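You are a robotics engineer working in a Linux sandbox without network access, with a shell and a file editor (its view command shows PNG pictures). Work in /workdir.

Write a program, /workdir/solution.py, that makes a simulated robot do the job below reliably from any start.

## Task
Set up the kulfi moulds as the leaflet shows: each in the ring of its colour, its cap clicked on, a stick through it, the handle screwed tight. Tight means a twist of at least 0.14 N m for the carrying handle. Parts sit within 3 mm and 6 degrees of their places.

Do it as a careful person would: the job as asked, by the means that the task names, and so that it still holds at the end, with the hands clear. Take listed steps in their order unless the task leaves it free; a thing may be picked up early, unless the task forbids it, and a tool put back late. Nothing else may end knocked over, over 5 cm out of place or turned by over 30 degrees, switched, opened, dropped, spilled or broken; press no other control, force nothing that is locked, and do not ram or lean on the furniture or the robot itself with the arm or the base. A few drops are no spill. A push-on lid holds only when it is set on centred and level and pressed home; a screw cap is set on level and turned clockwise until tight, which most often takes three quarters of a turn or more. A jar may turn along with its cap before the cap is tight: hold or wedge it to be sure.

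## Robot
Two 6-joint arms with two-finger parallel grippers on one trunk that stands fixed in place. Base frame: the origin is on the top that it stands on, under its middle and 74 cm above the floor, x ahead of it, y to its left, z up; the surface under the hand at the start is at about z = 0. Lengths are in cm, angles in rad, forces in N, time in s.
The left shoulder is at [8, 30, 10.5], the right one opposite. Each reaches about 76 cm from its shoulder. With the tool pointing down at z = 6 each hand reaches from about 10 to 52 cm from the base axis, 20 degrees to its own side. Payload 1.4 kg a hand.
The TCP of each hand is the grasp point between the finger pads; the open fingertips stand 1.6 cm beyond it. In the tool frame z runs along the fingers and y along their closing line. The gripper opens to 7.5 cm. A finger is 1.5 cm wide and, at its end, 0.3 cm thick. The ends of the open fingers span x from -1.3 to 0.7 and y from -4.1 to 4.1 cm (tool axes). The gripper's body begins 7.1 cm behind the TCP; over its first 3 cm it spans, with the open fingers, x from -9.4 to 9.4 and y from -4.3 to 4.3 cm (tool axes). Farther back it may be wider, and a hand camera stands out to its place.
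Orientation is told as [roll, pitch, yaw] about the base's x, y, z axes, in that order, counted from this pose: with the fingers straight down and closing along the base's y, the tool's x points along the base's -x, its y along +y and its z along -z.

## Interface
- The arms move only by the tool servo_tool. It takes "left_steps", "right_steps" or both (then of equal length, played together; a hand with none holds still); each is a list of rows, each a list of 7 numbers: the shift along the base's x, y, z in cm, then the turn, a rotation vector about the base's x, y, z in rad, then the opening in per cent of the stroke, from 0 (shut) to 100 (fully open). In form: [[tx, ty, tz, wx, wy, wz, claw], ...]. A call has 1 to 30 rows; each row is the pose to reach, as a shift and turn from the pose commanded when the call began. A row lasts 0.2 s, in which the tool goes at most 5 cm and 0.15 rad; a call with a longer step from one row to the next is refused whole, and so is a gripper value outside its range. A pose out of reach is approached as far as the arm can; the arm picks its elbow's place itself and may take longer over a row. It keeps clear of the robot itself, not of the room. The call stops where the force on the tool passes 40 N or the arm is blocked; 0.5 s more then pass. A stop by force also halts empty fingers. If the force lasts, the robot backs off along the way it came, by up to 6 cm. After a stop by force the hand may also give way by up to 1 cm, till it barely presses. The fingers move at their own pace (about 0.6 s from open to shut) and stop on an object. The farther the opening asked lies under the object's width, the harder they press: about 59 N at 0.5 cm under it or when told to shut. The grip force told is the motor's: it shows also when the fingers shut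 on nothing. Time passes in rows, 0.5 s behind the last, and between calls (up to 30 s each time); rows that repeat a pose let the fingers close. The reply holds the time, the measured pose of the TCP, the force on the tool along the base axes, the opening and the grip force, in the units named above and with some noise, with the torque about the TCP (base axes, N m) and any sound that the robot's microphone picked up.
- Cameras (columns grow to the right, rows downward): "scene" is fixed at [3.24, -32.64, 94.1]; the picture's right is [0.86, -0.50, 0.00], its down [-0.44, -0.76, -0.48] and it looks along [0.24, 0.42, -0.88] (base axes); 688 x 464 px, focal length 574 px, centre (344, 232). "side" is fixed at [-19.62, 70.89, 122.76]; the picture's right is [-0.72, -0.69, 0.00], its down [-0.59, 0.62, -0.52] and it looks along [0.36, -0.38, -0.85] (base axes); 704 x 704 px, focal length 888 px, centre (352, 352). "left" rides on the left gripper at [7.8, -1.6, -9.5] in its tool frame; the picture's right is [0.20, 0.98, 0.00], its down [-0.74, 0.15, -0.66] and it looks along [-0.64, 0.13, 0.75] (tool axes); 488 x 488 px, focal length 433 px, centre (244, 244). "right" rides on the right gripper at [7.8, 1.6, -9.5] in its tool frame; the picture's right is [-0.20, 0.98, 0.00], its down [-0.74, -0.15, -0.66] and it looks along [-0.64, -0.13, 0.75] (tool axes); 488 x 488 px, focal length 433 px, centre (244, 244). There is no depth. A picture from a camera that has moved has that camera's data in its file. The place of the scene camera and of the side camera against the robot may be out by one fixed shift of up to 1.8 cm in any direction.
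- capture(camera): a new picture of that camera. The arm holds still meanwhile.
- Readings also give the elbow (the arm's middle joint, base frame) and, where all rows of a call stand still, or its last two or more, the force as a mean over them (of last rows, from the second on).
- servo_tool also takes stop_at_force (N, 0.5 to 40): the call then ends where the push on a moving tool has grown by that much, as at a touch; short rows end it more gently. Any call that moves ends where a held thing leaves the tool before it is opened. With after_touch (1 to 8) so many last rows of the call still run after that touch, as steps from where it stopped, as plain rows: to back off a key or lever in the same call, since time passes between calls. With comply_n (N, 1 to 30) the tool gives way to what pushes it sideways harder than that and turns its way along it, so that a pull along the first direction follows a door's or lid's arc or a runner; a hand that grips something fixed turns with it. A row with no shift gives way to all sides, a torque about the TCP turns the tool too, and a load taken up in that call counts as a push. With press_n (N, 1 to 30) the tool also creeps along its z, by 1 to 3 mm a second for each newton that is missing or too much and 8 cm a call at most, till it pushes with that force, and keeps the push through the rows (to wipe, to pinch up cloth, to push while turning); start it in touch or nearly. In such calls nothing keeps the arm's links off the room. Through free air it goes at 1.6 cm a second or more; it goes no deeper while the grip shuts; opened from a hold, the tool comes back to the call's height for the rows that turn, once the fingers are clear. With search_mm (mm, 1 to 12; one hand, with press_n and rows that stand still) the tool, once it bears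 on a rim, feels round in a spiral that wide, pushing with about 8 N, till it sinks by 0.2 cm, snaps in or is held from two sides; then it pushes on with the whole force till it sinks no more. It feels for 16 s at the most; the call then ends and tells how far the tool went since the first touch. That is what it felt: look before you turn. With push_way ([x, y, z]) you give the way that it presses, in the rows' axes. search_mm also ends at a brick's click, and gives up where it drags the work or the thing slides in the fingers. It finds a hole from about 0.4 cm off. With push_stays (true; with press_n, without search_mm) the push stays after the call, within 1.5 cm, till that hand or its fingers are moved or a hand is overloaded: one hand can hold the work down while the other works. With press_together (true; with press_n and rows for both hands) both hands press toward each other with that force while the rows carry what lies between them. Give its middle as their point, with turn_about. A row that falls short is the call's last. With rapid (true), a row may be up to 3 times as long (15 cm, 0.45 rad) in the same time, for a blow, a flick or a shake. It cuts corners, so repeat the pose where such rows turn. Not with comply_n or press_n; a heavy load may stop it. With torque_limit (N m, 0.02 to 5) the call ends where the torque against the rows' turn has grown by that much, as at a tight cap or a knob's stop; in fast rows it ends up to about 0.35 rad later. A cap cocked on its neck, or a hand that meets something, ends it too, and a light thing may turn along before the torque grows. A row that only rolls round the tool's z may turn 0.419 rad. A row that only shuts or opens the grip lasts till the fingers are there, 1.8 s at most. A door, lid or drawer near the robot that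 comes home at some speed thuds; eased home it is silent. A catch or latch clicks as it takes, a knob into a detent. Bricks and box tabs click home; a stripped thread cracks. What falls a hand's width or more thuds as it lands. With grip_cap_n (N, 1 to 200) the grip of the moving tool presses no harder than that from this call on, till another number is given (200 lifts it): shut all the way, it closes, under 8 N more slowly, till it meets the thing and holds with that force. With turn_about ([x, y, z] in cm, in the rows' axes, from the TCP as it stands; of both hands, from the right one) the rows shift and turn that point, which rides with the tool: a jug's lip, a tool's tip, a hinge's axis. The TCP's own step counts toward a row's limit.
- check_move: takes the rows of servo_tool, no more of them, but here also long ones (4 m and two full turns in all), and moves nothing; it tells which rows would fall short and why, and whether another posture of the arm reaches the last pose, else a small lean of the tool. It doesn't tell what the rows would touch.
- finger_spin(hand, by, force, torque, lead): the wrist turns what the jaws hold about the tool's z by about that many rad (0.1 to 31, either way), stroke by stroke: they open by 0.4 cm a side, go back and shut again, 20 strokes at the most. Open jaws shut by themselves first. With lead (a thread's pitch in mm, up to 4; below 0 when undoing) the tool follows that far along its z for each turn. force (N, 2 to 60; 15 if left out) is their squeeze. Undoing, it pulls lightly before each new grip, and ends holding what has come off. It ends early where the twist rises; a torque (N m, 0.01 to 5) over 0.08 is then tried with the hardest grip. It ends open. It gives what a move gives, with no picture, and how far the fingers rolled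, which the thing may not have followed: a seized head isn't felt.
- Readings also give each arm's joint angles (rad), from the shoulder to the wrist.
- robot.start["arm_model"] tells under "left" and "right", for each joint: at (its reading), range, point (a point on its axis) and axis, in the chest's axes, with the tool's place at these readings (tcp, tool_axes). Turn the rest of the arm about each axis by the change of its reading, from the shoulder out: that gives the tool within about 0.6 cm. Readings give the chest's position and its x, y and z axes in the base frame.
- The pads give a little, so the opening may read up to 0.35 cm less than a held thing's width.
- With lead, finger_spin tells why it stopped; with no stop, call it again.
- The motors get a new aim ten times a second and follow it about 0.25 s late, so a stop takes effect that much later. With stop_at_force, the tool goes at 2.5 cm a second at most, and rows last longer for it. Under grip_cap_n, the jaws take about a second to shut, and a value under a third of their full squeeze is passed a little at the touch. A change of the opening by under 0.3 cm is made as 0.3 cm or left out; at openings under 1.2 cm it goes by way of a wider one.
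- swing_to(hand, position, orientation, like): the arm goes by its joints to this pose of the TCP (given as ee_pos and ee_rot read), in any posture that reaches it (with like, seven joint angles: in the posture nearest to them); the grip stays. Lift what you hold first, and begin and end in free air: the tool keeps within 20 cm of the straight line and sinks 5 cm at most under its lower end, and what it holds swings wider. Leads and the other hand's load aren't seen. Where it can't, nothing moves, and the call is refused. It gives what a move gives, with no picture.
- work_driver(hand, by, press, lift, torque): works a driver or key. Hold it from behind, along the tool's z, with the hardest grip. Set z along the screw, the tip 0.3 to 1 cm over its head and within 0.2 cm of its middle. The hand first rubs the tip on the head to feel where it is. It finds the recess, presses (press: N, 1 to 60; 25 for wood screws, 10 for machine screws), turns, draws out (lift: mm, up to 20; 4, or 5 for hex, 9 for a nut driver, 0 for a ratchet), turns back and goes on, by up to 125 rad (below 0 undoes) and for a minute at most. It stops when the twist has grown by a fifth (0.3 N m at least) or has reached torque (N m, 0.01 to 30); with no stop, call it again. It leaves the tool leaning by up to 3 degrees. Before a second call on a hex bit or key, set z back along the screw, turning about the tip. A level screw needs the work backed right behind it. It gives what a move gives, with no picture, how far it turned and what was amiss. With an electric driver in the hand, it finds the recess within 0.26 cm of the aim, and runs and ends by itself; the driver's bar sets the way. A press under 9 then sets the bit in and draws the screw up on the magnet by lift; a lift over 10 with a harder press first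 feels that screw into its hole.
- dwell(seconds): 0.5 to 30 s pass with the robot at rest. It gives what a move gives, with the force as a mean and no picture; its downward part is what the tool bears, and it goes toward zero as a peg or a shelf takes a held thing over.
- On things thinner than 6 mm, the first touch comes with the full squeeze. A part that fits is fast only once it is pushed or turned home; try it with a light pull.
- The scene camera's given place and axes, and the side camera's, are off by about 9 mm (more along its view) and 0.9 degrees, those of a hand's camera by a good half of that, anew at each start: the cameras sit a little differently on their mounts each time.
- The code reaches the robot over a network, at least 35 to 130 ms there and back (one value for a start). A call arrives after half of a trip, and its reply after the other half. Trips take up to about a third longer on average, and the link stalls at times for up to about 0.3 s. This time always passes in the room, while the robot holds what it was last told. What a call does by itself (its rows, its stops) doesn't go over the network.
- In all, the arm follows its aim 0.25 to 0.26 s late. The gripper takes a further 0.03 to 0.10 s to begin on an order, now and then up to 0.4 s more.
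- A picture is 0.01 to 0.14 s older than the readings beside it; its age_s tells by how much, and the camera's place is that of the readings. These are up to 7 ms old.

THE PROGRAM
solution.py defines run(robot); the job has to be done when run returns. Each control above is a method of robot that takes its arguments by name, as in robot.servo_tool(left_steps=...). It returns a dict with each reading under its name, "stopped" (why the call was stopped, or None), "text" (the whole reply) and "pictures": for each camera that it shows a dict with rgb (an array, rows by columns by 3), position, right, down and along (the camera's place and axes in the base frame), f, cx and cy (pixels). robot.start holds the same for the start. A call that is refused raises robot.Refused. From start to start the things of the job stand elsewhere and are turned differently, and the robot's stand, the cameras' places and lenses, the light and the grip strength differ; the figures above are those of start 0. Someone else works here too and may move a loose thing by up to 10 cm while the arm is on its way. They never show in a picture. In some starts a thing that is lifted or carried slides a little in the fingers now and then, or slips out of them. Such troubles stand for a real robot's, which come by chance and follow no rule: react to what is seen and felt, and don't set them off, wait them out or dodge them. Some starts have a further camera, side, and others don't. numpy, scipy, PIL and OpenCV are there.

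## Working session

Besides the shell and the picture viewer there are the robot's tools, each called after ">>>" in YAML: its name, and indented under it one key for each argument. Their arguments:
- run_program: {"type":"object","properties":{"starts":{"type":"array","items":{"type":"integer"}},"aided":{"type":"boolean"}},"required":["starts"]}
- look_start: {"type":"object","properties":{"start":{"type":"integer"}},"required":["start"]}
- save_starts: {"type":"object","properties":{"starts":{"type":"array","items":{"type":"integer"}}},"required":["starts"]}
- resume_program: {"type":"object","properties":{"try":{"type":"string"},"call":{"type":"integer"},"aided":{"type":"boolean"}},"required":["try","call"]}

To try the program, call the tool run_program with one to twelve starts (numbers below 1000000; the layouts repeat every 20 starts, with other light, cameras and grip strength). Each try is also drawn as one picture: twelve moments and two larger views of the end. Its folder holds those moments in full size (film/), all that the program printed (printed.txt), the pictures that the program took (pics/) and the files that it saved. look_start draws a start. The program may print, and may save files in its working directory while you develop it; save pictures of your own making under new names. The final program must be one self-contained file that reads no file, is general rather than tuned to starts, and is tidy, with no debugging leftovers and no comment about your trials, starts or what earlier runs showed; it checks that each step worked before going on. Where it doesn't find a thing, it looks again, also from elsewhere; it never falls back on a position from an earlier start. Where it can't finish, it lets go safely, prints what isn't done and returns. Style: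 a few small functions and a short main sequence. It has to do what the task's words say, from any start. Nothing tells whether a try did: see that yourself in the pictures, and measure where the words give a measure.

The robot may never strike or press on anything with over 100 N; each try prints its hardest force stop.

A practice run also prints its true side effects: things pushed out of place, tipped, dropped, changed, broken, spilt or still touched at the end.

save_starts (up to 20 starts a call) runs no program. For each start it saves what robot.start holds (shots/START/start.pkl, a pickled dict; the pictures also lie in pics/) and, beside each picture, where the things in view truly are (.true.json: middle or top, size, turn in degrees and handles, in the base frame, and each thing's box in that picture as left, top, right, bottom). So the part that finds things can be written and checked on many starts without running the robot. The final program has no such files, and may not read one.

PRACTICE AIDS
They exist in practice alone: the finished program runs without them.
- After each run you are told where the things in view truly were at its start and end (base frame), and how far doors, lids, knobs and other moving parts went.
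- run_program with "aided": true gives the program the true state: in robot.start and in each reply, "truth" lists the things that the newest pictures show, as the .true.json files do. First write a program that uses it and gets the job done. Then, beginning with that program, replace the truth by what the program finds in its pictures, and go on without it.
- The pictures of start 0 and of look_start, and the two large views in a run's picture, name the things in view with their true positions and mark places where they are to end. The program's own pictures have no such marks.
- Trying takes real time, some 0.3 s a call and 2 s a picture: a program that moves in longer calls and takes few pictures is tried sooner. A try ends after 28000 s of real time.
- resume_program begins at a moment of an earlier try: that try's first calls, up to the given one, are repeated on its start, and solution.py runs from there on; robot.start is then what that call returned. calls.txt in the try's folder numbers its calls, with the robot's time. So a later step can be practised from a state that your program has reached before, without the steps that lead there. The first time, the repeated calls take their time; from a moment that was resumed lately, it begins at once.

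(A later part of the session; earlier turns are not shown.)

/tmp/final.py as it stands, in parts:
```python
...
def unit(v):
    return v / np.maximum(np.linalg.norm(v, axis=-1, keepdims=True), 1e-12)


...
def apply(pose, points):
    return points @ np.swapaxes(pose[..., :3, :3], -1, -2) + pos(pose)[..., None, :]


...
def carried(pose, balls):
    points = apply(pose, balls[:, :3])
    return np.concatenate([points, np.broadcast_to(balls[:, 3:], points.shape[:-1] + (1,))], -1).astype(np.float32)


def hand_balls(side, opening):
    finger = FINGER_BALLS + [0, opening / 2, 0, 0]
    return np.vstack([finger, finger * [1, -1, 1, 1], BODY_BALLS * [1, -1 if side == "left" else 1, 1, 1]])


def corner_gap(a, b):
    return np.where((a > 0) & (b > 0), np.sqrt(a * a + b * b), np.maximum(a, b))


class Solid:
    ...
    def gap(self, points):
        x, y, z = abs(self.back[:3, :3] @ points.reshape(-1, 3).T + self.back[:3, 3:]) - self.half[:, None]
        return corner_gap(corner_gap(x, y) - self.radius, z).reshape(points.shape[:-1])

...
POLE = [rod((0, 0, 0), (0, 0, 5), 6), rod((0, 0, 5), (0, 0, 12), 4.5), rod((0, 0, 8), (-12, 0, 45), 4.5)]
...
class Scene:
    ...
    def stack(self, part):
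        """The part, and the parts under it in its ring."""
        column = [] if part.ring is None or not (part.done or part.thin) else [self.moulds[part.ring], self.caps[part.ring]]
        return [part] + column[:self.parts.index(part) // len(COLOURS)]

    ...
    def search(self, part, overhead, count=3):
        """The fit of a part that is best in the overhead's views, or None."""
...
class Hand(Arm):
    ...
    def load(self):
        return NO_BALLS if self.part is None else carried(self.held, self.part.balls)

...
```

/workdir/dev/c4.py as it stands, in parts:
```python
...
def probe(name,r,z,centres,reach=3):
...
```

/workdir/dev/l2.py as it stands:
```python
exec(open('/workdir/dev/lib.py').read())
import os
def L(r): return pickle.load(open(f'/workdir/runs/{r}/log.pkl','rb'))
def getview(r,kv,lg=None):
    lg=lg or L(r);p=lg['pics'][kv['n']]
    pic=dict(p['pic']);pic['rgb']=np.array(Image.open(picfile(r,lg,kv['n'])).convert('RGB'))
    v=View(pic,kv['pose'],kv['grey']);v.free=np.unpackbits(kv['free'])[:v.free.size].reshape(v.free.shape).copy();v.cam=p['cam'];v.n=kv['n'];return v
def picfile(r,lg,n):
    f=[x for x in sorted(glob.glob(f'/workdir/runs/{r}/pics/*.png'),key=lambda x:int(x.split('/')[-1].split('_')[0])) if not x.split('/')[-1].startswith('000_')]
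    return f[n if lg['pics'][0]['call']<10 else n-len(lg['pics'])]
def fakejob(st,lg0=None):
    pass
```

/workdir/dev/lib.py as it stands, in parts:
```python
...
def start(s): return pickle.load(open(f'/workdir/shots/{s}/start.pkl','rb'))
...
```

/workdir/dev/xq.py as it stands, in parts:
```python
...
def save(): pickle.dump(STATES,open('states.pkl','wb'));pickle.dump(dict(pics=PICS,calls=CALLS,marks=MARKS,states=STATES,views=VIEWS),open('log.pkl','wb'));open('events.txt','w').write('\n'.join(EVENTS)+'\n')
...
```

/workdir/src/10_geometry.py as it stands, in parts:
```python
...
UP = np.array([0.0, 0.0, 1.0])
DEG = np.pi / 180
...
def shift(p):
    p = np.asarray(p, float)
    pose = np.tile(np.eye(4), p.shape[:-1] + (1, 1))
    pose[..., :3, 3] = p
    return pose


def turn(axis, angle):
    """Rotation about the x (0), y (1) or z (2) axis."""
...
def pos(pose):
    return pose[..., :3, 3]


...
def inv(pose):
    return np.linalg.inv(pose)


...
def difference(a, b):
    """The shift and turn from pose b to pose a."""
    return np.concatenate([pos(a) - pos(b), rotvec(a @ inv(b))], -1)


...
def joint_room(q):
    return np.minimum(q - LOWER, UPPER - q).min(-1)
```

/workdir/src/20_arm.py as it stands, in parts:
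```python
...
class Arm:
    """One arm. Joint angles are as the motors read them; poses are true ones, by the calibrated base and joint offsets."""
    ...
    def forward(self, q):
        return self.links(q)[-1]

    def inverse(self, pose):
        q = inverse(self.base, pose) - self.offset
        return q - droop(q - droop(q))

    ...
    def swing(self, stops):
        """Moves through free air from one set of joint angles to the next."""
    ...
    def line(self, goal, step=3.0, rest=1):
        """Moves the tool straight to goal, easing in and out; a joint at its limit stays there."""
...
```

View /workdir/v/m.png

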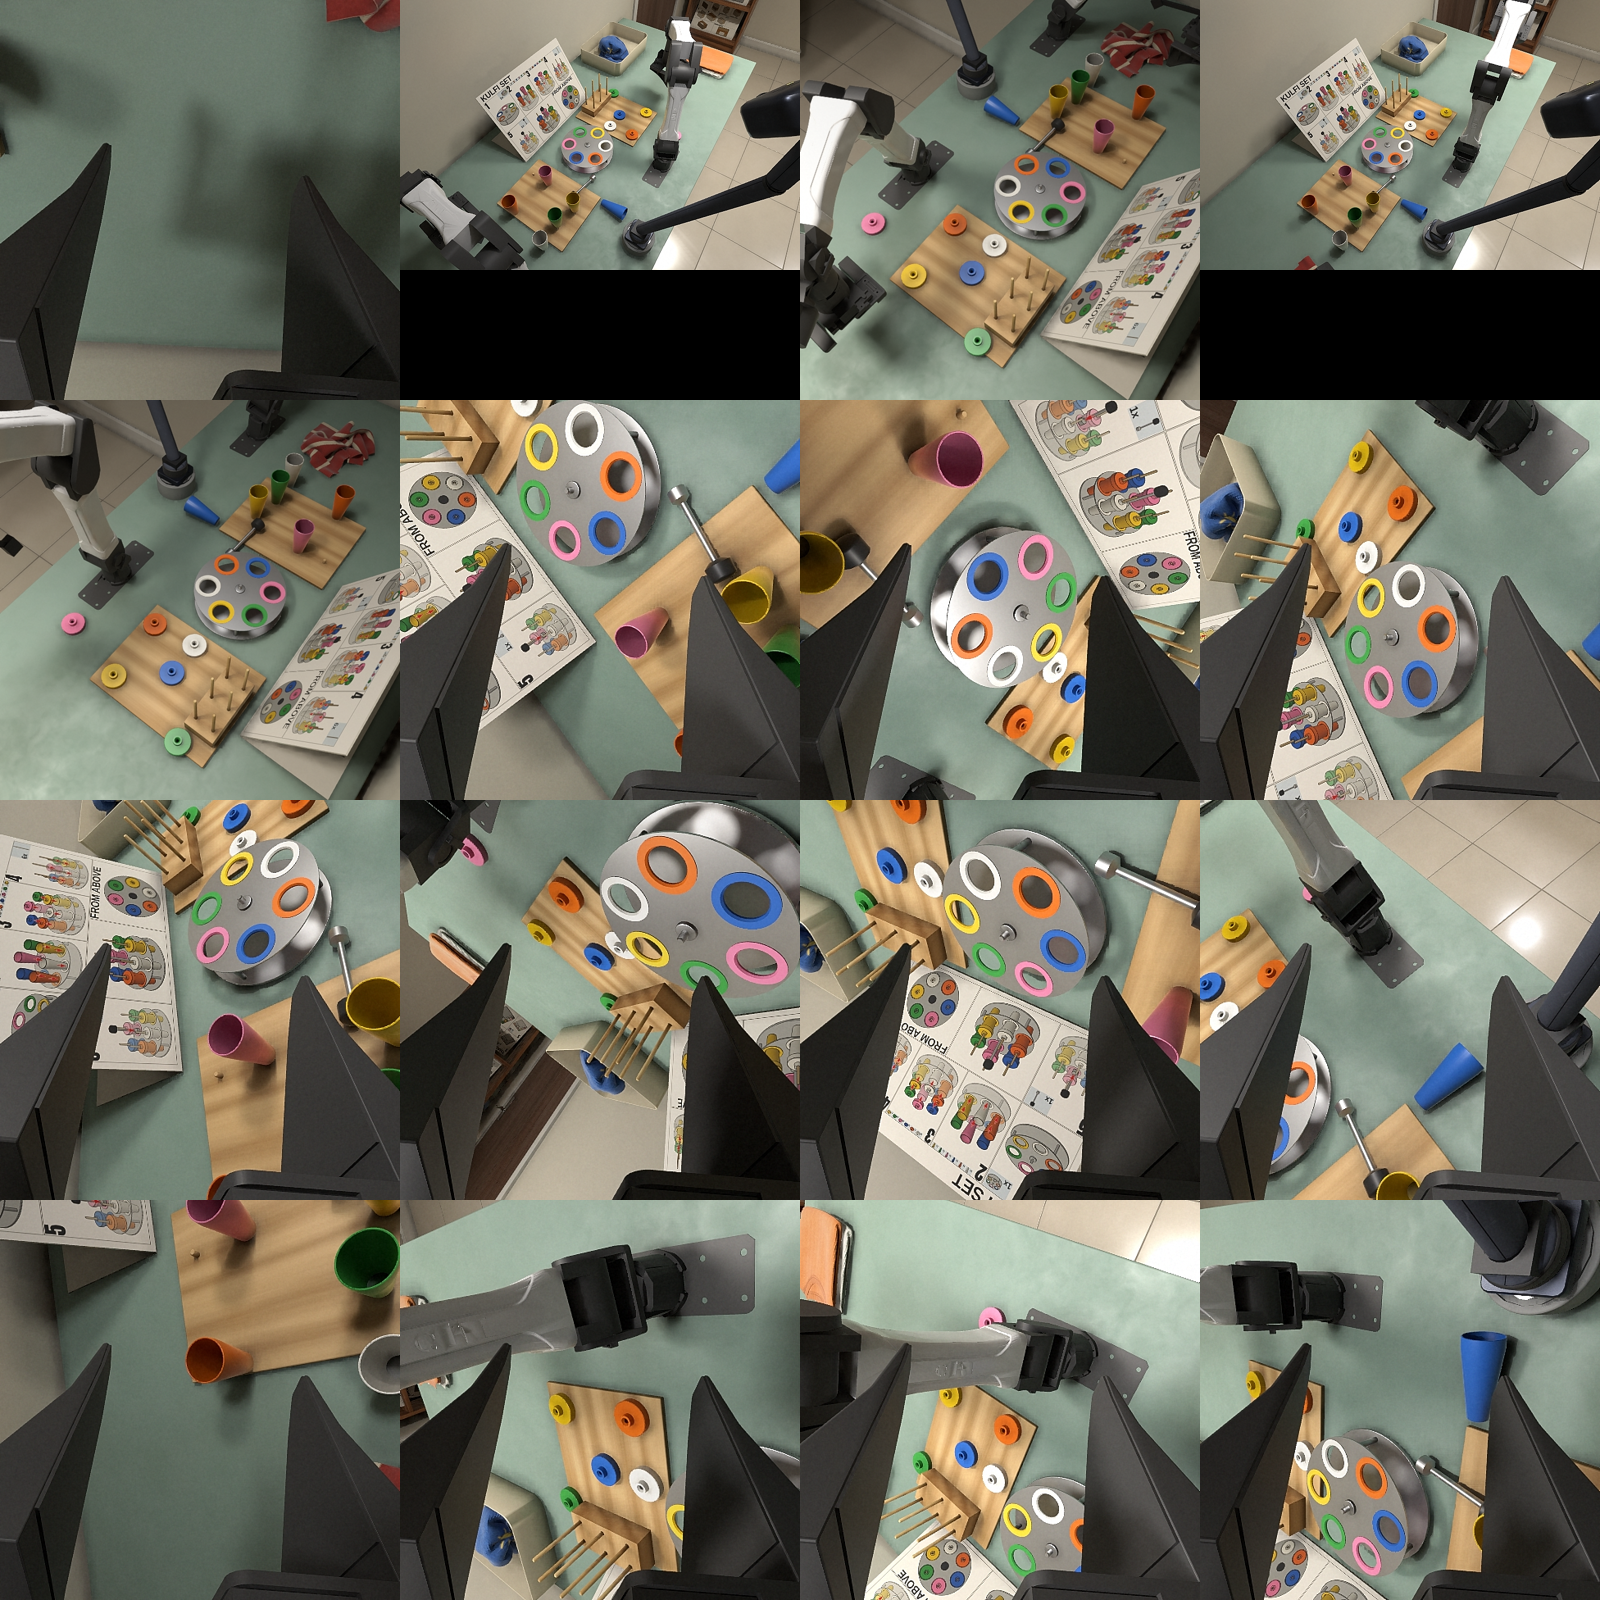

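```bash
cd /workdir && cat mk.sh mkfinal.sh && cat > dev/w_probe.py <<'E'
def run(robot):
    import pickle
    rng=np.random.default_rng(int(abs(robot.start['left_ee_pos'][2])*1000+abs(robot.start['right_ee_pos'][0])*100))
    L_,R_=Arm(robot,'left'),Arm(robot,'right')
    for h in(L_,R_):
        frame = shift(pos(h.pose)) @ turn(2, h.q[0])
        h.line(frame @ shift([-1, 0, 11]) @ turn(1, -27 * DEG) @ inv(frame) @ h.pose, 2.5)
    R_.swing([np.array([-1.4,.05,.95,1.4,0,0])]);L_.swing([np.array([0,0,1.3,1.3,0,0])])
    out=[];P0=forward(L_.nominal,L_.aim)
    while len(out)<260:
        kind=rng.choice(['own','other','pole'],p=[.5,.38,.12])
        B={'own':np.array([6,30,0.]),'other':np.array([6,-30,0.]),'pole':np.zeros(3)}[kind]
        phi=rng.uniform(*{'own':(-100,110),'other':(10,105),'pole':(-30,80)}[kind])*DEG
        z=rng.choice([2.5,4,6,9,13,18]);d=np.array([np.cos(phi),np.sin(phi),0])
        mid=B+14*d;head=np.arctan2(mid[1]-30,mid[0]-6)+rng.uniform(-110,110)*DEG
        tl=rng.uniform(-25,50)*DEG
        R0=turn(2,head)@turn(1,np.pi-tl)
        rs=np.arange(25,25-24*.8,-.8)[:24]
        P=shift(B+np.outer(rs,d)+z*UP)@R0;q=inverse(L_.nominal,P)
        ok=joint_room(q)>0.02
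        n=int(np.cumprod(ok).sum())
        if n<12: continue
        via=forward(L_.nominal,L_.aim+np.outer(np.linspace(0,1,7)[1:-1],q[0]-L_.aim));via[:,2,3]=np.maximum(via[:,2,3],z+np.array([10,9,8,6,3]))
        op=rng.choice([100,100,40]);PP=np.concatenate([via,P[:n]])
        rows=np.c_[difference(PP,P0),np.full(len(PP),op)].tolist()
        try: r=robot.check_move(left_steps=rows);t=r['text']
        except robot.Refused as e: t='REFUSED '+str(e)
        out.append(dict(kind=kind,P=PP,op=op,text=t))
        if len(out)<4: print(t[:700])
    pickle.dump(out,open('probe.pkl','wb'))
E
cat src/10_geometry.py src/20_arm.py dev/w_probe.py > solution.py; head -22 solution.py
```

```text
#!/bin/bash
cd /workdir; cat src/[1-8]*.py dev/xq.py "$@" > solution.py
#!/bin/bash
cd /workdir; cat src/[1-9]*.py | grep -v -E '^\s*(ev|checkpoint)\(' > ${1:-solution.py}
"""Sets up the kulfi moulds: moulds into their rings, caps on, sticks in, handle screwed tight.

Lengths are in cm and angles in rad. A pose is a 4 x 4 matrix in the base frame.
"""
import copy
from collections import Counter
from contextlib import suppress
from functools import cached_property

import cv2
import numpy as np
from scipy.spatial.transform import Rotation

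UP = np.array([0.0, 0.0, 1.0])
DEG = np.pi / 180


# ---------------------------------------------------------------- geometry

def unit(v):
    return v / np.maximum(np.linalg.norm(v, axis=-1, keepdims=True), 1e-12)
```

>>> run_program:
  starts: [62,54,59,63]

```text
start 62: the program ran to its end; ended at 45 s after 264 calls; force stops 0; side effects: none; picture: runs/033_start62/film.png
truly, at the start (base frame, cm): kulfi stand middle [33.0, 11.0, 3.3], turned -90.0 degrees; yellow kulfi mould middle [28.8, 30.5, 5.3], turned 90.0 degrees; bamboo stick middle [42.1, -8.7, 7.7], turned 92.0 degrees; green kulfi mould middle [32.7, 50.9, 1.7], turned 0.0 degrees; bamboo stick middle [42.3, -13.7, 7.7], turned 92.0 degrees; pink kulfi mould middle [44.3, 44.3, 5.3], turned 40.0 degrees; bamboo stick middle [42.4, -18.7, 7.7], turned 92.0 degrees; blue kulfi mould middle [21.3, 27.0, 5.3], turned -16.0 degrees; bamboo stick middle [46.1, -8.6, 7.7], turned 92.0 degrees; orange kulfi mould middle [37.5, 37.4, 5.3], turned 4.0 degrees; bamboo stick middle [46.3, -13.6, 7.7], turned 92.0 degrees; white kulfi mould middle [20.6, 34.9, 5.3], turned 158.0 degrees; bamboo stick middle [46.4, -18.6, 7.7], turned 92.0 degrees; yellow mould cap middle [11.6, -15.9, 1.0], turned 173.0 degrees; green mould cap middle [39.3, -25.5, 1.7], turned 97.0 degrees; pink mould cap middle [23.3, -17.0, 1.9], turned 161.0 degrees
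truly, at the end (base frame, cm): kulfi stand middle [33.0, 11.0, 3.3], turned -90.0 degrees; yellow kulfi mould middle [28.8, 30.5, 5.3], turned 90.0 degrees; bamboo stick middle [42.1, -8.7, 7.7], turned 92.0 degrees; green kulfi mould middle [32.7, 50.9, 1.7], turned 0.0 degrees; bamboo stick middle [42.3, -13.7, 7.7], turned 92.0 degrees; pink kulfi mould middle [44.3, 44.3, 5.3], turned 40.0 degrees; bamboo stick middle [42.4, -18.7, 7.7], turned 92.0 degrees; blue kulfi mould middle [21.3, 27.0, 5.3], turned -16.0 degrees; bamboo stick middle [46.1, -8.6, 7.7], turned 92.0 degrees; orange kulfi mould middle [37.5, 37.4, 5.3], turned 4.0 degrees; bamboo stick middle [46.3, -13.6, 7.7], turned 92.0 degrees; white kulfi mould middle [20.6, 34.9, 5.3], turned 158.0 degrees; bamboo stick middle [46.4, -18.6, 7.7], turned 92.0 degrees; yellow mould cap middle [11.6, -15.9, 1.0], turned 173.0 degrees; green mould cap middle [39.3, -25.5, 1.7], turned 97.0 degrees; pink mould cap middle [23.3, -17.0, 1.9], turned 161.0 degrees
every row is in reach
left hand would fall short: row 20, 21 (row 20: the arm would meet the robot's body; short by 0.7 cm and 0.0 rad; no clear posture reaches the last pose from here; it does with the tool turned by [-0.332, 0.401, -0.07] rad about the base axes)
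left hand would fall short: row 6, 7 (row 6: the arm would meet the robot's body; short by 1.7 cm and 0.052 rad; another posture of the arm reaches the last pose)

start 54: the program ran to its end; ended at 42 s after 264 calls; force stops 0; side effects: none; picture: runs/033_start54/film.png
truly, at the start (base frame, cm): kulfi stand middle [33.0, 11.0, 3.3], turned -90.0 degrees; yellow kulfi mould middle [18.9, 19.3, 1.7], turned -177.0 degrees; bamboo stick middle [40.7, -8.5, 7.7], turned 90.0 degrees; green kulfi mould middle [19.7, 41.9, 5.3], turned 95.0 degrees; bamboo stick middle [40.7, -13.5, 7.7], turned 90.0 degrees; pink kulfi mould middle [52.1, 37.5, 1.8], turned 98.0 degrees; bamboo stick middle [40.7, -18.5, 7.7], turned 90.0 degrees; blue kulfi mould middle [36.8, 35.8, 5.3], turned -93.0 degrees; bamboo stick middle [44.7, -8.5, 7.7], turned 90.0 degrees; orange kulfi mould middle [40.2, 43.1, 5.3], turned 128.0 degrees; bamboo stick middle [44.7, -13.5, 7.7], turned 90.0 degrees; white kulfi mould middle [31.4, 49.2, 4.4], turned -30.0 degrees; bamboo stick middle [44.7, -18.5, 7.7], turned 90.0 degrees; yellow mould cap middle [12.4, -6.3, 1.0], turned 93.0 degrees; green mould cap middle [33.7, -24.0, 1.9], turned 80.0 degrees; pink mould cap middle [11.7, -15.8, 1.0], turned 18.0 degrees
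truly, at the end (base frame, cm): kulfi stand middle [33.0, 11.0, 3.3], turned -90.0 degrees; yellow kulfi mould middle [18.9, 19.3, 1.7], turned -177.0 degrees; bamboo stick middle [40.7, -8.5, 7.7], turned 90.0 degrees; green kulfi mould middle [19.7, 41.9, 5.3], turned 95.0 degrees; bamboo stick middle [40.7, -13.5, 7.7], turned 90.0 degrees; pink kulfi mould middle [52.1, 37.5, 1.8], turned 98.0 degrees; bamboo stick middle [40.7, -18.5, 7.7], turned 90.0 degrees; blue kulfi mould middle [36.8, 35.8, 5.3], turned -93.0 degrees; bamboo stick middle [44.7, -8.5, 7.7], turned 90.0 degrees; orange kulfi mould middle [40.2, 43.1, 5.3], turned 128.0 degrees; bamboo stick middle [44.7, -13.5, 7.7], turned 90.0 degrees; white kulfi mould middle [31.4, 49.2, 4.4], turned -30.0 degrees; bamboo stick middle [44.7, -18.5, 7.7], turned 90.0 degrees; yellow mould cap middle [12.4, -6.3, 1.0], turned 93.0 degrees; green mould cap middle [33.7, -24.0, 1.9], turned 80.0 degrees; pink mould cap middle [11.7, -15.8, 1.0], turned 18.0 degrees
left hand would fall short: row 22, 23, 24, 25, 26, 27, 28, 29 (row 22: the arm would meet the robot's body; short by 0.6 cm and 0.0 rad; no clear posture reaches the last pose from here)
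left hand would fall short: row 20, 21, 22, 23, 24, 25 (row 20: the arm would meet the robot's body; short by 1.0 cm and 0.0 rad; no clear posture reaches the last pose from here)
every row is in reach

start 59: the program ran to its end; ended at 23 s after 264 calls; force stops 0; side effects: none; picture: runs/033_start59/film.png
truly, at the start (base frame, cm): kulfi stand middle [28.2, 15.9, 3.3], turned -89.0 degrees; yellow kulfi mould middle [38.1, 39.1, 5.3], turned -40.0 degrees; bamboo stick middle [35.7, -3.5, 7.7], turned 90.0 degrees; green kulfi mould middle [15.2, 41.5, 5.3], turned -170.0 degrees; bamboo stick middle [35.7, -8.5, 7.7], turned 90.0 degrees; pink kulfi mould middle [30.4, 30.7, 5.3], turned 142.0 degrees; bamboo stick middle [35.7, -13.5, 7.7], turned 90.0 degrees; blue kulfi mould middle [41.0, 48.4, 5.3], turned -149.0 degrees; bamboo stick middle [39.7, -3.5, 7.7], turned 90.0 degrees; orange kulfi mould middle [31.6, 50.4, 5.3], turned 46.0 degrees; bamboo stick middle [39.7, -8.5, 7.7], turned 90.0 degrees; white kulfi mould middle [22.5, 42.6, 5.3], turned 63.0 degrees; bamboo stick middle [39.7, -13.5, 7.7], turned 90.0 degrees; yellow mould cap middle [16.7, -16.1, 1.9], turned 90.0 degrees; green mould cap middle [30.3, -18.8, 1.9], turned 48.0 degrees; pink mould cap middle [12.1, -6.8, 1.7], turned 32.0 degrees
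truly, at the end (base frame, cm): kulfi stand middle [28.2, 15.9, 3.3], turned -89.0 degrees; yellow kulfi mould middle [38.1, 39.1, 5.3], turned -40.0 degrees; bamboo stick middle [35.7, -3.5, 7.7], turned 90.0 degrees; green kulfi mould middle [15.2, 41.5, 5.3], turned -170.0 degrees; bamboo stick middle [35.7, -8.5, 7.7], turned 90.0 degrees; pink kulfi mould middle [30.4, 30.7, 5.3], turned 142.0 degrees; bamboo stick middle [35.7, -13.5, 7.7], turned 90.0 degrees; blue kulfi mould middle [41.0, 48.4, 5.3], turned -149.0 degrees; bamboo stick middle [39.7, -3.5, 7.7], turned 90.0 degrees; orange kulfi mould middle [31.6, 50.4, 5.3], turned 46.0 degrees; bamboo stick middle [39.7, -8.5, 7.7], turned 90.0 degrees; white kulfi mould middle [22.5, 42.6, 5.3], turned 63.0 degrees; bamboo stick middle [39.7, -13.5, 7.7], turned 90.0 degrees; yellow mould cap middle [16.7, -16.1, 1.9], turned 90.0 degrees; green mould cap middle [30.3, -18.8, 1.9], turned 48.0 degrees; pink mould cap middle [12.1, -6.8, 1.7], turned 32.0 degrees
every row is in reach
left hand would fall short: row 21, 22, 23, 24, 25, 26, 27, 28, 29 (row 21: the arm would meet the robot's body; short by 0.7 cm and 0.0 rad; no clear posture reaches the last pose from here)
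every row is in reach

start 63: the program ran to its end; ended at 33 s after 264 calls; force stops 0; side effects: none; picture: runs/033_start63/film.png
truly, at the start (base frame, cm): kulfi stand middle [28.0, 16.0, 3.3], turned -90.0 degrees; yellow kulfi mould middle [39.6, 37.0, 5.3], turned 13.0 degrees; bamboo stick middle [35.5, -4.0, 7.7], turned 86.0 degrees; green kulfi mould middle [20.8, 57.6, 1.8], turned 8.0 degrees; bamboo stick middle [35.1, -9.0, 7.7], turned 86.0 degrees; pink kulfi mould middle [21.8, 32.0, 5.3], turned -168.0 degrees; bamboo stick middle [34.8, -14.0, 7.7], turned 86.0 degrees; blue kulfi mould middle [19.3, 39.4, 5.3], turned 37.0 degrees; bamboo stick middle [39.5, -4.3, 7.7], turned 86.0 degrees; orange kulfi mould middle [35.5, 51.3, 5.3], turned 16.0 degrees; bamboo stick middle [39.1, -9.3, 7.7], turned 86.0 degrees; white kulfi mould middle [12.8, 49.7, 5.3], turned -5.0 degrees; bamboo stick middle [38.8, -14.3, 7.7], turned 86.0 degrees; yellow mould cap middle [13.4, -19.1, 1.6], turned 14.0 degrees; green mould cap middle [27.4, -18.2, 1.9], turned 15.0 degrees; pink mould cap middle [18.1, -8.2, 1.9], turned 90.0 degrees
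truly, at the end (base frame, cm): kulfi stand middle [28.0, 16.0, 3.3], turned -90.0 degrees; yellow kulfi mould middle [39.6, 37.0, 5.3], turned 13.0 degrees; bamboo stick middle [35.5, -4.0, 7.7], turned 86.0 degrees; green kulfi mould middle [20.8, 57.6, 1.8], turned 8.0 degrees; bamboo stick middle [35.1, -9.0, 7.7], turned 86.0 degrees; pink kulfi mould middle [21.8, 32.0, 5.3], turned -168.0 degrees; blue kulfi mould middle [19.3, 39.4, 5.3], turned 37.0 degrees; bamboo stick middle [39.5, -4.3, 7.7], turned 86.0 degrees; orange kulfi mould middle [35.5, 51.3, 5.3], turned 16.0 degrees; white kulfi mould middle [12.8, 49.7, 5.3], turned -5.0 degrees; yellow mould cap middle [13.4, -19.1, 1.6], turned 14.0 degrees; green mould cap middle [27.4, -18.2, 1.9], turned 15.0 degrees; pink mould cap middle [18.1, -8.2, 1.9], turned 90.0 degrees; blue mould cap middle [25.2, -8.3, 1.9], turned 86.0 degrees; orange mould cap middle [16.8, 0.0, 1.9], turned 86.0 degrees; white mould cap middle [28.9, 0.1, 1.9], turned 161.0 degrees
left hand would fall short: row 28, 29 (row 28: the arm would meet the robot's body; short by 1.0 cm and 0.0 rad; no clear posture reaches the last pose from here; it does with the tool turned by [0.244, 0.436, -0.157] rad about the base axes)
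left hand would fall short: row 25, 26, 27, 28, 29 (row 25: the arm would meet the robot's body; short by 0.8 cm and 0.0 rad; no clear posture reaches the last pose from here; it does with the tool turned by [0.175, 0.489, 0.017] rad about the base axes)
every row is in reach
```

```bash
cd /workdir && cat > dev/t_probe.py <<'E'
exec(open('/workdir/dev/off.py').read())
import glob,re
from scipy.optimize import least_squares
D=[d for f in glob.glob('/workdir/runs/033*/probe.pkl') for d in pickle.load(open(f,'rb'))]
B=[];FREE=[];why=Counter()
for d in D:
    m=re.search(r'\(row (\d+): ([^;]*); short by ([\d.]+)',d['text'])
    why[d['kind'],m and m[2]]+=1
    if not m: FREE.append((d['kind'],d['op'],d['P'][-1]));continue
    k=int(m[1])-1
    if 'body' in m[2] and k>6:
        P=d['P'][k].copy();P[:3,3]+=unit(pos(d['P'][k-1])-pos(P))*float(m[3]);B.append((d['kind'],d['op'],P))
print(why)
for kind in('own','other','pole'):
  for op in(100,40):
    P=np.array([b[2] for b in B if b[0]==kind and b[1]==op])
    if not len(P): continue
    c={'own':[6,30,0],'other':[6,-30,0],'pole':[0,0,0]}[kind]
    for opening in(7.5,3):
      balls=carried(P,hand_balls('left',opening)).astype(float);balls[...,:3]-=c
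      def res(x):
        X,Y,Z=abs(balls[...,0]-x[4]),abs(balls[...,1]),balls[...,2]
        g=corner_gap(corner_gap(X-x[0],Y-x[1]),Z-x[2])-balls[...,3]
        return g.min(1)-x[3]
      r=least_squares(res,[3.6,10.3,7,1,0],loss='soft_l1');print(kind,op,opening,len(P),r.x,np.percentile(res(r.x),[2,10,25,50,75,90,98]))
pickle.dump((B,FREE),open('/tmp/B.pkl','wb'))
import PIL.ImageDraw as ID
im=Image.new('RGB',(1800,1200),'white');dr=ID.Draw(im)
for i,z in enumerate([2.5,4,6,9,13,18]):
    ox,oy=i%3*600+200,i//3*600+300
    dr.rectangle([ox-36,oy-103,ox+36,oy+103],outline='black')
    for k,op,P in B:
        if k!='pole' and abs(P[2,3]-z)<.2:
            p=pos(P)-[6,30 if k=='own' else -30,0];col='red' if k=='own' else 'blue'
            dr.ellipse([ox+p[0]*10-3,oy-p[1]*10-3,ox+p[0]*10+3,oy-p[1]*10+3],fill=col);e=p-P[:3,0]*3;dr.line([ox+p[0]*10,oy-p[1]*10,ox+e[0]*10,oy-e[1]*10],fill=col)
im.save('/workdir/v/m.png')
E
python3 dev/t_probe.py
```

```text
Counter({(np.str_('own'), "the arm would meet the robot's body"): 504, (np.str_('other'), "the arm would meet the robot's body"): 143, (np.str_('own'), None): 132, (np.str_('pole'), "the arm would meet the robot's body"): 112, (np.str_('other'), None): 77, (np.str_('other'), 'the arm would meet the other arm'): 37, (np.str_('pole'), None): 18, (np.str_('other'), 'joint 6 at its end (1 is at the shoulder)'): 8, (np.str_('own'), 'joint 6 at its end (1 is at the shoulder)'): 5, (np.str_('pole'), 'joint 4 at its end (1 is at the shoulder)'): 2, (np.str_('pole'), 'joint 6 at its end (1 is at the shoulder)'): 1, (np.str_('other'), 'joint 4 at its end (1 is at the shoulder)'): 1})
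own 100 7.5 308 [ 19.08  24.65  23.09 -14.95   1.42] [-1.98 -1.46 -0.82 -0.17  1.23  3.16  4.69]
own 100 3 308 [ 29.97  35.61  38.08 -26.39   1.83] [-2.48 -1.48 -1.02 -0.02  1.12  1.86  2.93]
own 40 7.5 161 [ 1254.67  1258.75  1265.15 -1251.92     2.12] [-1.84 -1.47 -0.8  -0.04  0.82  1.56  2.97]
own 40 3 161 [-21.04  -9.68   0.05  30.7    1.06] [-2.72 -1.7  -0.69  0.03  0.69  1.11  1.62]
other 100 7.5 35 [ 299.07 -125.62 -154.1   324.68 -545.64] [-3.4  -1.83 -0.67  0.14  0.52  1.32  3.67]
other 100 3 35 [-38614.83 -23343.8  -49226.5   79063.56 -18669.94] [-4.16 -2.04 -0.86  0.07  0.92  1.25  2.88]
other 40 7.5 33 [-63051.76  -3020.95  -9270.02  63801.93      2.22] [-0.69 -0.52 -0.26 -0.01  0.2   0.55  1.17]
other 40 3 33 [16.36 19.65 14.3  -7.05 -5.32] [-1.69 -0.97 -0.79  0.03  0.53  2.72  7.39]
pole 100 7.5 58 [ 17.57  45.61  37.9  -18.99   4.51] [-1.5  -0.59 -0.32 -0.09  0.34  0.83  1.68]
pole 100 3 58 [ 2.   54.19 19.93 -3.81  7.55] [-1.11 -0.89 -0.37 -0.01  0.34  0.79  2.49]
pole 40 7.5 32 [ 27.4   31.98  35.24 -27.04   5.96] [-1.52 -0.86 -0.7  -0.36  0.84  2.21  4.72]
pole 40 3 32 [ 9.25 17.24 17.44 -9.39  7.28] [-1.25 -0.7  -0.47 -0.09  0.43  1.85  4.79]
```

View /workdir/v/m.png

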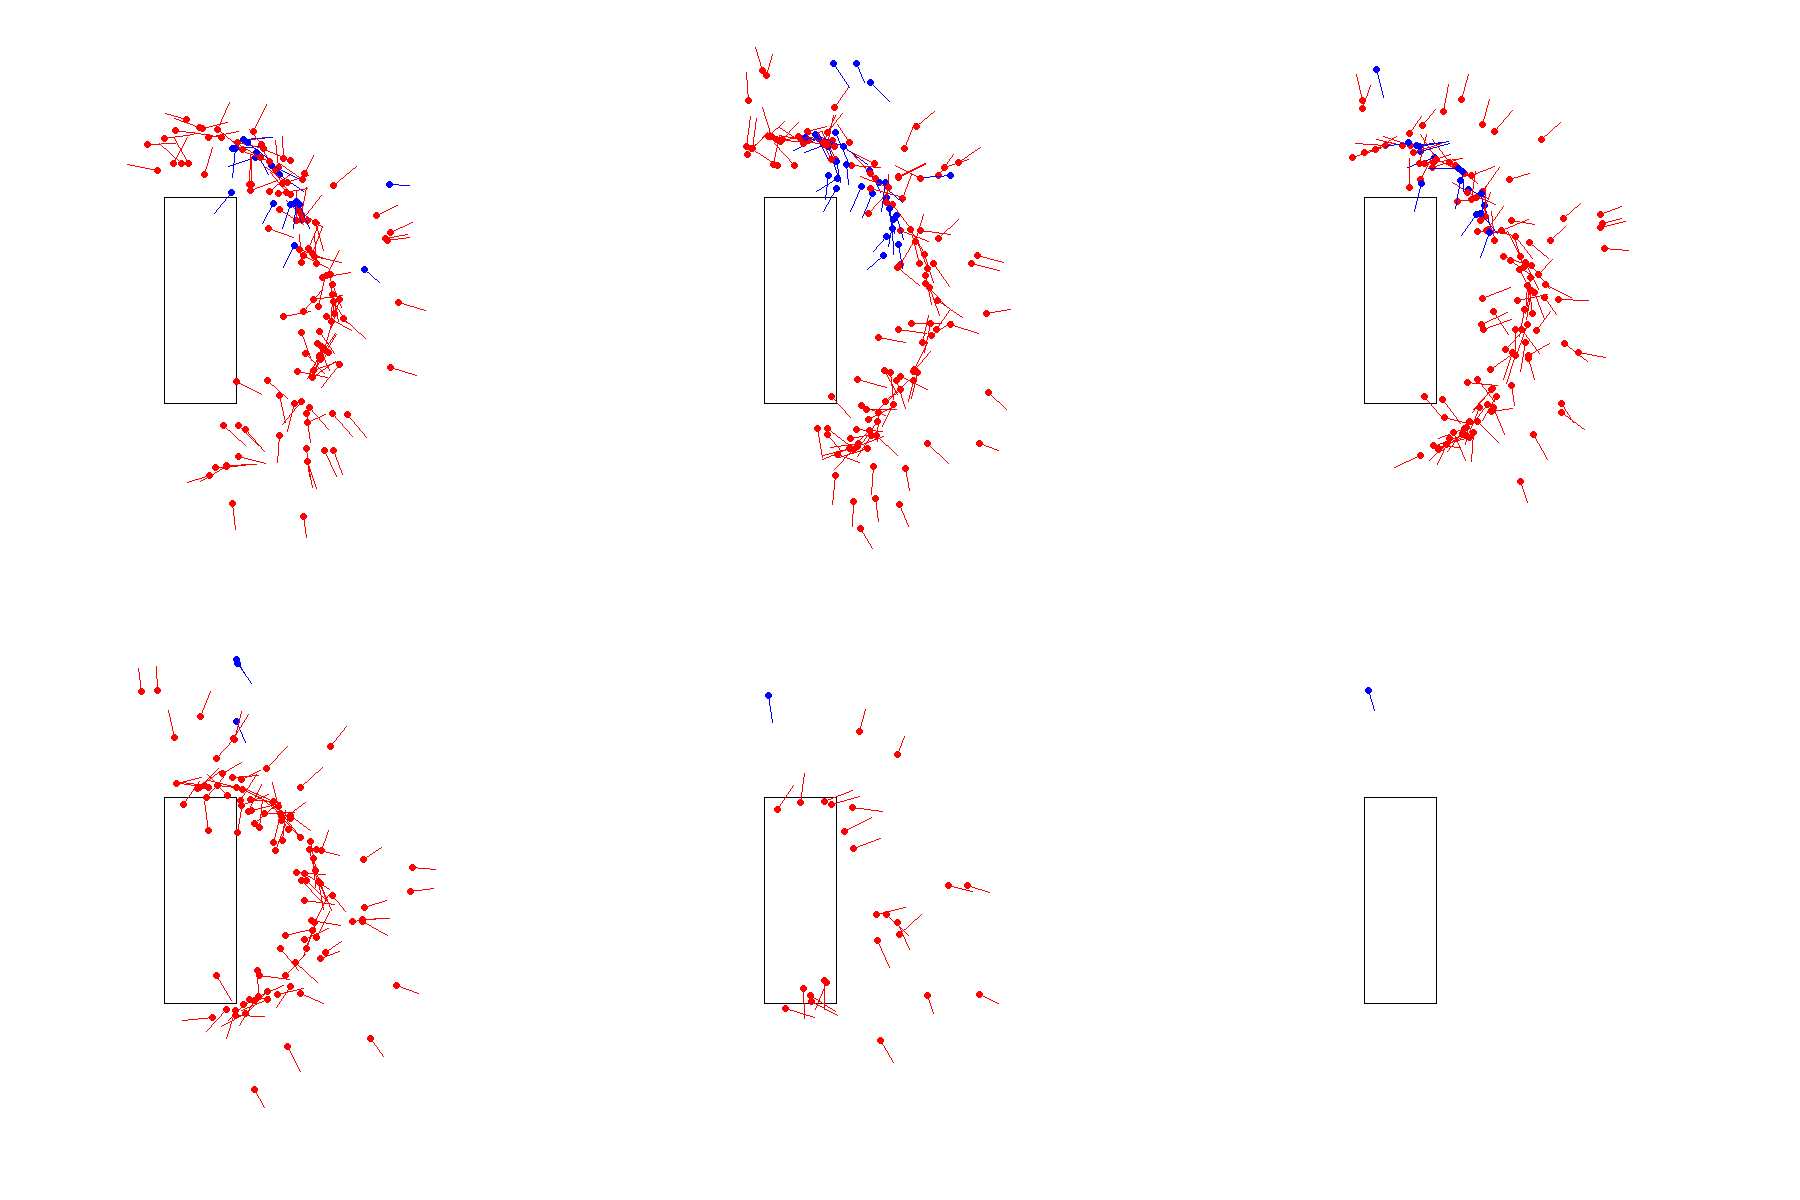

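```bash
cd /workdir && cat > dev/t_probe2.py <<'E'
exec(open('/workdir/dev/off.py').read())
from scipy.optimize import least_squares
B,FREE=pickle.load(open('/tmp/B.pkl','rb'))
def rel(L_):
    out=[]
    for k,op,P in L_:
        if k=='pole': continue
        P=P.copy();P[:3,3]-=[6,30 if k=='own' else -30,0];out.append(P)
    return np.array(out)
P=rel(B);F=rel(FREE);ops=np.array([b[1] for b in B if b[0]!='pole']);kinds=np.array([b[0] for b in B if b[0]!='pole'])
def model(x,P):
    b=x[:12].reshape(3,4);body=np.vstack([b*[1,1,1,1],b*[1,-1,1,1]]);h=x[12:].reshape(-1,4)
    c=apply(P,h[:,:3]);g=np.linalg.norm(c[:,:,None]-body[:,:3],axis=-1)-h[:,3,None]-body[:,3]
    return g.reshape(len(P),-1)
rng=np.random.default_rng(0);best=None
x0=np.array([0,6,0,6, 2,0,3,7, 0,0,9,5,  0,0,-1,4, -4,0,-6,5, -4.4,0,-11,5, 8,-1.6,-10,4.])
for t in range(14):
    s=x0+rng.normal(0,1,len(x0))*(t>0)
    r=least_squares(lambda x:np.r_[model(x,P).min(1),model(x,F).min(1).clip(None,0),0.02*(x-x0)],s,loss='soft_l1',f_scale=.2,max_nfev=80)
    if best is None or r.cost<best.cost: best=r;print(t,r.cost,np.percentile(model(r.x,P).min(1),[1,5,25,50,75,95,99]))
x=best.x;print(x.reshape(-1,4));g=model(x,P);print(np.bincount(g.argmin(1),minlength=24).reshape(4,6))
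e=g.min(1)
for op in(100,40):print(op,np.percentile(e[ops==op],[1,5,25,50,75,95,99]))
for i in np.argsort(-abs(e))[:14]: print(kinds[i],ops[i],round(e[i],2),pos(P[i]),P[i,:3,2],P[i,:3,0])
Pp=np.array([b[2] for b in B if b[0]=='pole']);h=x[12:].reshape(-1,4);c=apply(Pp,h[:,:3])
print('pole: to bases',np.percentile(model(x,shift([-6,-30,0])@Pp).min(1),[5,25,50,75]))
g=np.min([s.gap(carried(Pp,hand_balls('left',7.5))[...,:3])-hand_balls('left',7.5)[:,3] for s in POLE],(0,2));print('pole gaps',np.percentile(g,[2,10,25,50,75,90,98]))
g2=np.min([s.gap(c)-h[:,3] for s in POLE],(0,2));print('pole gaps ctrl',np.percentile(g2,[2,10,25,50,75,90,98]))
np.save('/tmp/x.npy',x)
E
python3 dev/t_probe2.py
```

```text
0 64.07571453067912 [-2.34 -1.42 -0.32  0.04  0.38  1.39  6.46]
1 60.44404828948925 [-2.38 -1.24 -0.34  0.04  0.35  1.37  6.55]
2 59.77481420599933 [-1.73 -1.08 -0.3   0.01  0.39  1.57  7.33]
3 58.057082882489404 [-1.78 -1.11 -0.31  0.02  0.4   1.44  7.87]
4 55.59370419233715 [-1.78 -0.96 -0.29  0.02  0.36  1.52  7.98]
[[  0.28   7.51   3.02   3.38]
 [ -1.06   0.81   3.38   4.18]
 [  0.22  -0.     9.17   5.63]
 [ -1.06  -1.85  -2.72   4.77]
 [ -1.33  -2.99  -5.09   4.54]
 [ -1.87   1.97  -4.84   5.53]
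 [  9.55  -1.84 -10.03   2.14]]
[[83  0 22 31  0 33]
 [ 1  0 31  1  0 39]
 [54  0 41 15  0 41]
 [ 9  3 60  6  0 67]]
100 [-1.78 -0.93 -0.27  0.05  0.39  1.48  7.9 ]
40 [-1.62 -0.98 -0.35 -0.01  0.29  1.6   6.65]
other 100 14.61 [-3.2  20.96 18.  ] [ 0.22 -0.68 -0.7 ] [-0.22  0.66 -0.72]
other 100 10.85 [-3.1  20.47 13.  ] [ 0.06 -0.43 -0.9 ] [-0.12  0.89 -0.44]
other 100 10.68 [ 3.66 24.02  9.  ] [ 0.39 -0.65 -0.65] [-0.33  0.56 -0.76]
other 40 9.85 [ 3.71 23.61  9.  ] [ 0.35 -0.49 -0.8 ] [-0.47  0.65 -0.6 ]
other 40 9.05 [ 5.64 23.64  4.  ] [ 0.3  -0.67 -0.68] [-0.28  0.62 -0.73]
other 100 8.46 [-2.32 23.08  6.  ] [ 0.07 -0.28 -0.96] [-0.23  0.93 -0.29]
other 100 7.13 [ 3.31 23.67  4.  ] [ 0.1  -0.15 -0.98] [-0.55  0.82 -0.18]
other 40 6.47 [ 7.01 21.8   4.  ] [ 0.27 -0.27 -0.92] [-0.65  0.66 -0.38]
other 40 5.6 [ 3.69 17.82  9.  ] [ 0.24 -0.61 -0.76] [-0.27  0.71 -0.65]
other 100 3.69 [15.04 12.42  4.  ] [ 0.38  0.03 -0.93] [0.92 0.06 0.38]
other 100 -2.75 [ 3.19 10.74  2.5 ] [-0.27 -0.32 -0.91] [ 0.59  0.69 -0.42]
own 40 -2.73 [ 3.67 -8.11  2.5 ] [-0.26  0.14 -0.96] [-0.84  0.46  0.29]
own 100 2.25 [ 9.52 -6.27  9.  ] [-0.06  0.05 -1.  ] [-0.76  0.65  0.08]
own 40 2.2 [11.12 -2.    9.  ] [-0.04  0.01 -1.  ] [-0.98  0.19  0.04]
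pole: to bases [ 3.19  8.64 11.52 14.46]
pole gaps [-3.23 -2.91 -2.48 -1.92 -1.39 -0.7  10.53]
pole gaps ctrl [-3.94 -3.44 -2.92 -1.95 -0.73  1.1  10.07]
```

```bash
cd /workdir && cat > dev/t_probe3.py <<'E'
exec(open('/workdir/dev/t_probe2.py').read().split('def model')[0])
keep=~((kinds=='other')&(P[:,1,3]>17.5));P=P[keep];ops=ops[keep];kinds=kinds[keep]
def body(x,c):
    # capsule along y + upright capsule
    g1=np.linalg.norm(np.stack([c[...,0]-x[0],(abs(c[...,1])-x[1]).clip(0),c[...,2]-x[2]],-1),axis=-1)-x[3]
    g2=np.linalg.norm(np.stack([c[...,0]-x[4],c[...,1],(c[...,2]-x[5]).clip(0)],-1),axis=-1)-x[6]
    return np.stack([g1,g2],-1)
def fit(name,model,x0,n=6):
    rng=np.random.default_rng(0);best=None
    for t in range(n):
        r=least_squares(lambda x:np.r_[model(x,P).min(1),model(x,F).min(1).clip(None,0),0.02*(x-x0)],x0+rng.normal(0,1,len(x0))*(t>0),loss='soft_l1',f_scale=.2,max_nfev=60)
        if best is None or r.cost<best.cost: best=r
    print(name,round(best.cost,1),best.x,np.percentile(model(best.x,P).min(1),[1,5,25,50,75,95,99]));return best.x
b0=[0,6,1,6,0,9,6]
for op in(7.5,5,3):
    hb=hand_balls('left',op)
    fit(f'mine {op}',lambda x,P:(body(x,apply(P,hb[:,:3]))-hb[:,3,None]).reshape(len(P),-1),np.array(b0,float),2)
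def m2(x,P):
    h=x[7:].reshape(-1,4);h=np.vstack([h,h[:-1]*[1,-1,1,1]]);return (body(x,apply(P,h[:,:3]))-h[:,3,None]).reshape(len(P),-1)
x=fit('sym',m2,np.array(b0+[0,3.7,0,2, -2,4,-3,3, -5,2,-7,4, 8,-1.6,-10,3.]),10)
print(np.bincount(m2(x,P).argmin(1),minlength=14).reshape(-1,2).T)
e=m2(x,P).min(1)
for i in np.argsort(-abs(e))[:10]: print(kinds[i],ops[i],round(e[i],2),pos(P[i]),P[i,:3,2],P[i,:3,0])
E
python3 dev/t_probe3.py
```

```text
mine 7.5 37.3 [ 0.26  7.44  3.21  4.31  0.23 10.58  5.74] [-1.78 -0.88 -0.27  0.01  0.38  0.99  2.12]
mine 5 43.9 [ 0.8   8.29  3.49  4.24  0.73 10.35  6.09] [-2.26 -1.39 -0.38  0.04  0.35  0.93  1.78]
mine 3 64.9 [1.14 9.21 3.61 4.13 1.32 9.87 6.31] [-2.82 -1.9  -0.59  0.06  0.5   1.12  1.98]
sym 29.9 [  0.3    7.37   3.25   3.5    0.3   10.11   5.36   0.04   3.57   0.58   1.89  -3.26   4.21  -1.41   1.47  -0.98   4.09  -5.29   3.54   9.59  -1.86 -10.05   2.01] [-1.62 -0.78 -0.2   0.01  0.25  0.89  2.38]
[[ 40  15  23  16  75  22  17]
 [ 17   0  64 132  23   2  82]]
other 100 5.71 [15.04 12.42  4.  ] [ 0.38  0.03 -0.93] [0.92 0.06 0.38]
own 100 2.98 [10.5  -0.05  9.  ] [-0.19  0.03 -0.98] [-0.97  0.13  0.19]
own 100 2.97 [ 0.06  9.8  13.  ] [ 0.03  0.23 -0.97] [-0.14 -0.96 -0.24]
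own 40 2.63 [ 0.35 -8.89 13.  ] [ 0.   -0.2  -0.98] [-0.02  0.98 -0.2 ]
own 100 2.56 [ 9.52 -6.27  9.  ] [-0.06  0.05 -1.  ] [-0.76  0.65  0.08]
own 40 2.42 [8.12 8.   9.  ] [-0.05 -0.04 -1.  ] [-0.81 -0.58  0.07]
own 40 2.25 [11.12 -2.    9.  ] [-0.04  0.01 -1.  ] [-0.98  0.19  0.04]
own 100 2.23 [12.   12.18  4.  ] [ 0.32 -0.17 -0.93] [ 0.82 -0.44  0.36]
own 40 -2.03 [18.6   6.19  2.5 ] [ 0.69  0.11 -0.72] [-0.71 -0.12 -0.7 ]
own 100 -2.0 [11.63 17.36  4.  ] [ 0.47  0.39 -0.79] [-0.61 -0.51 -0.61]
```

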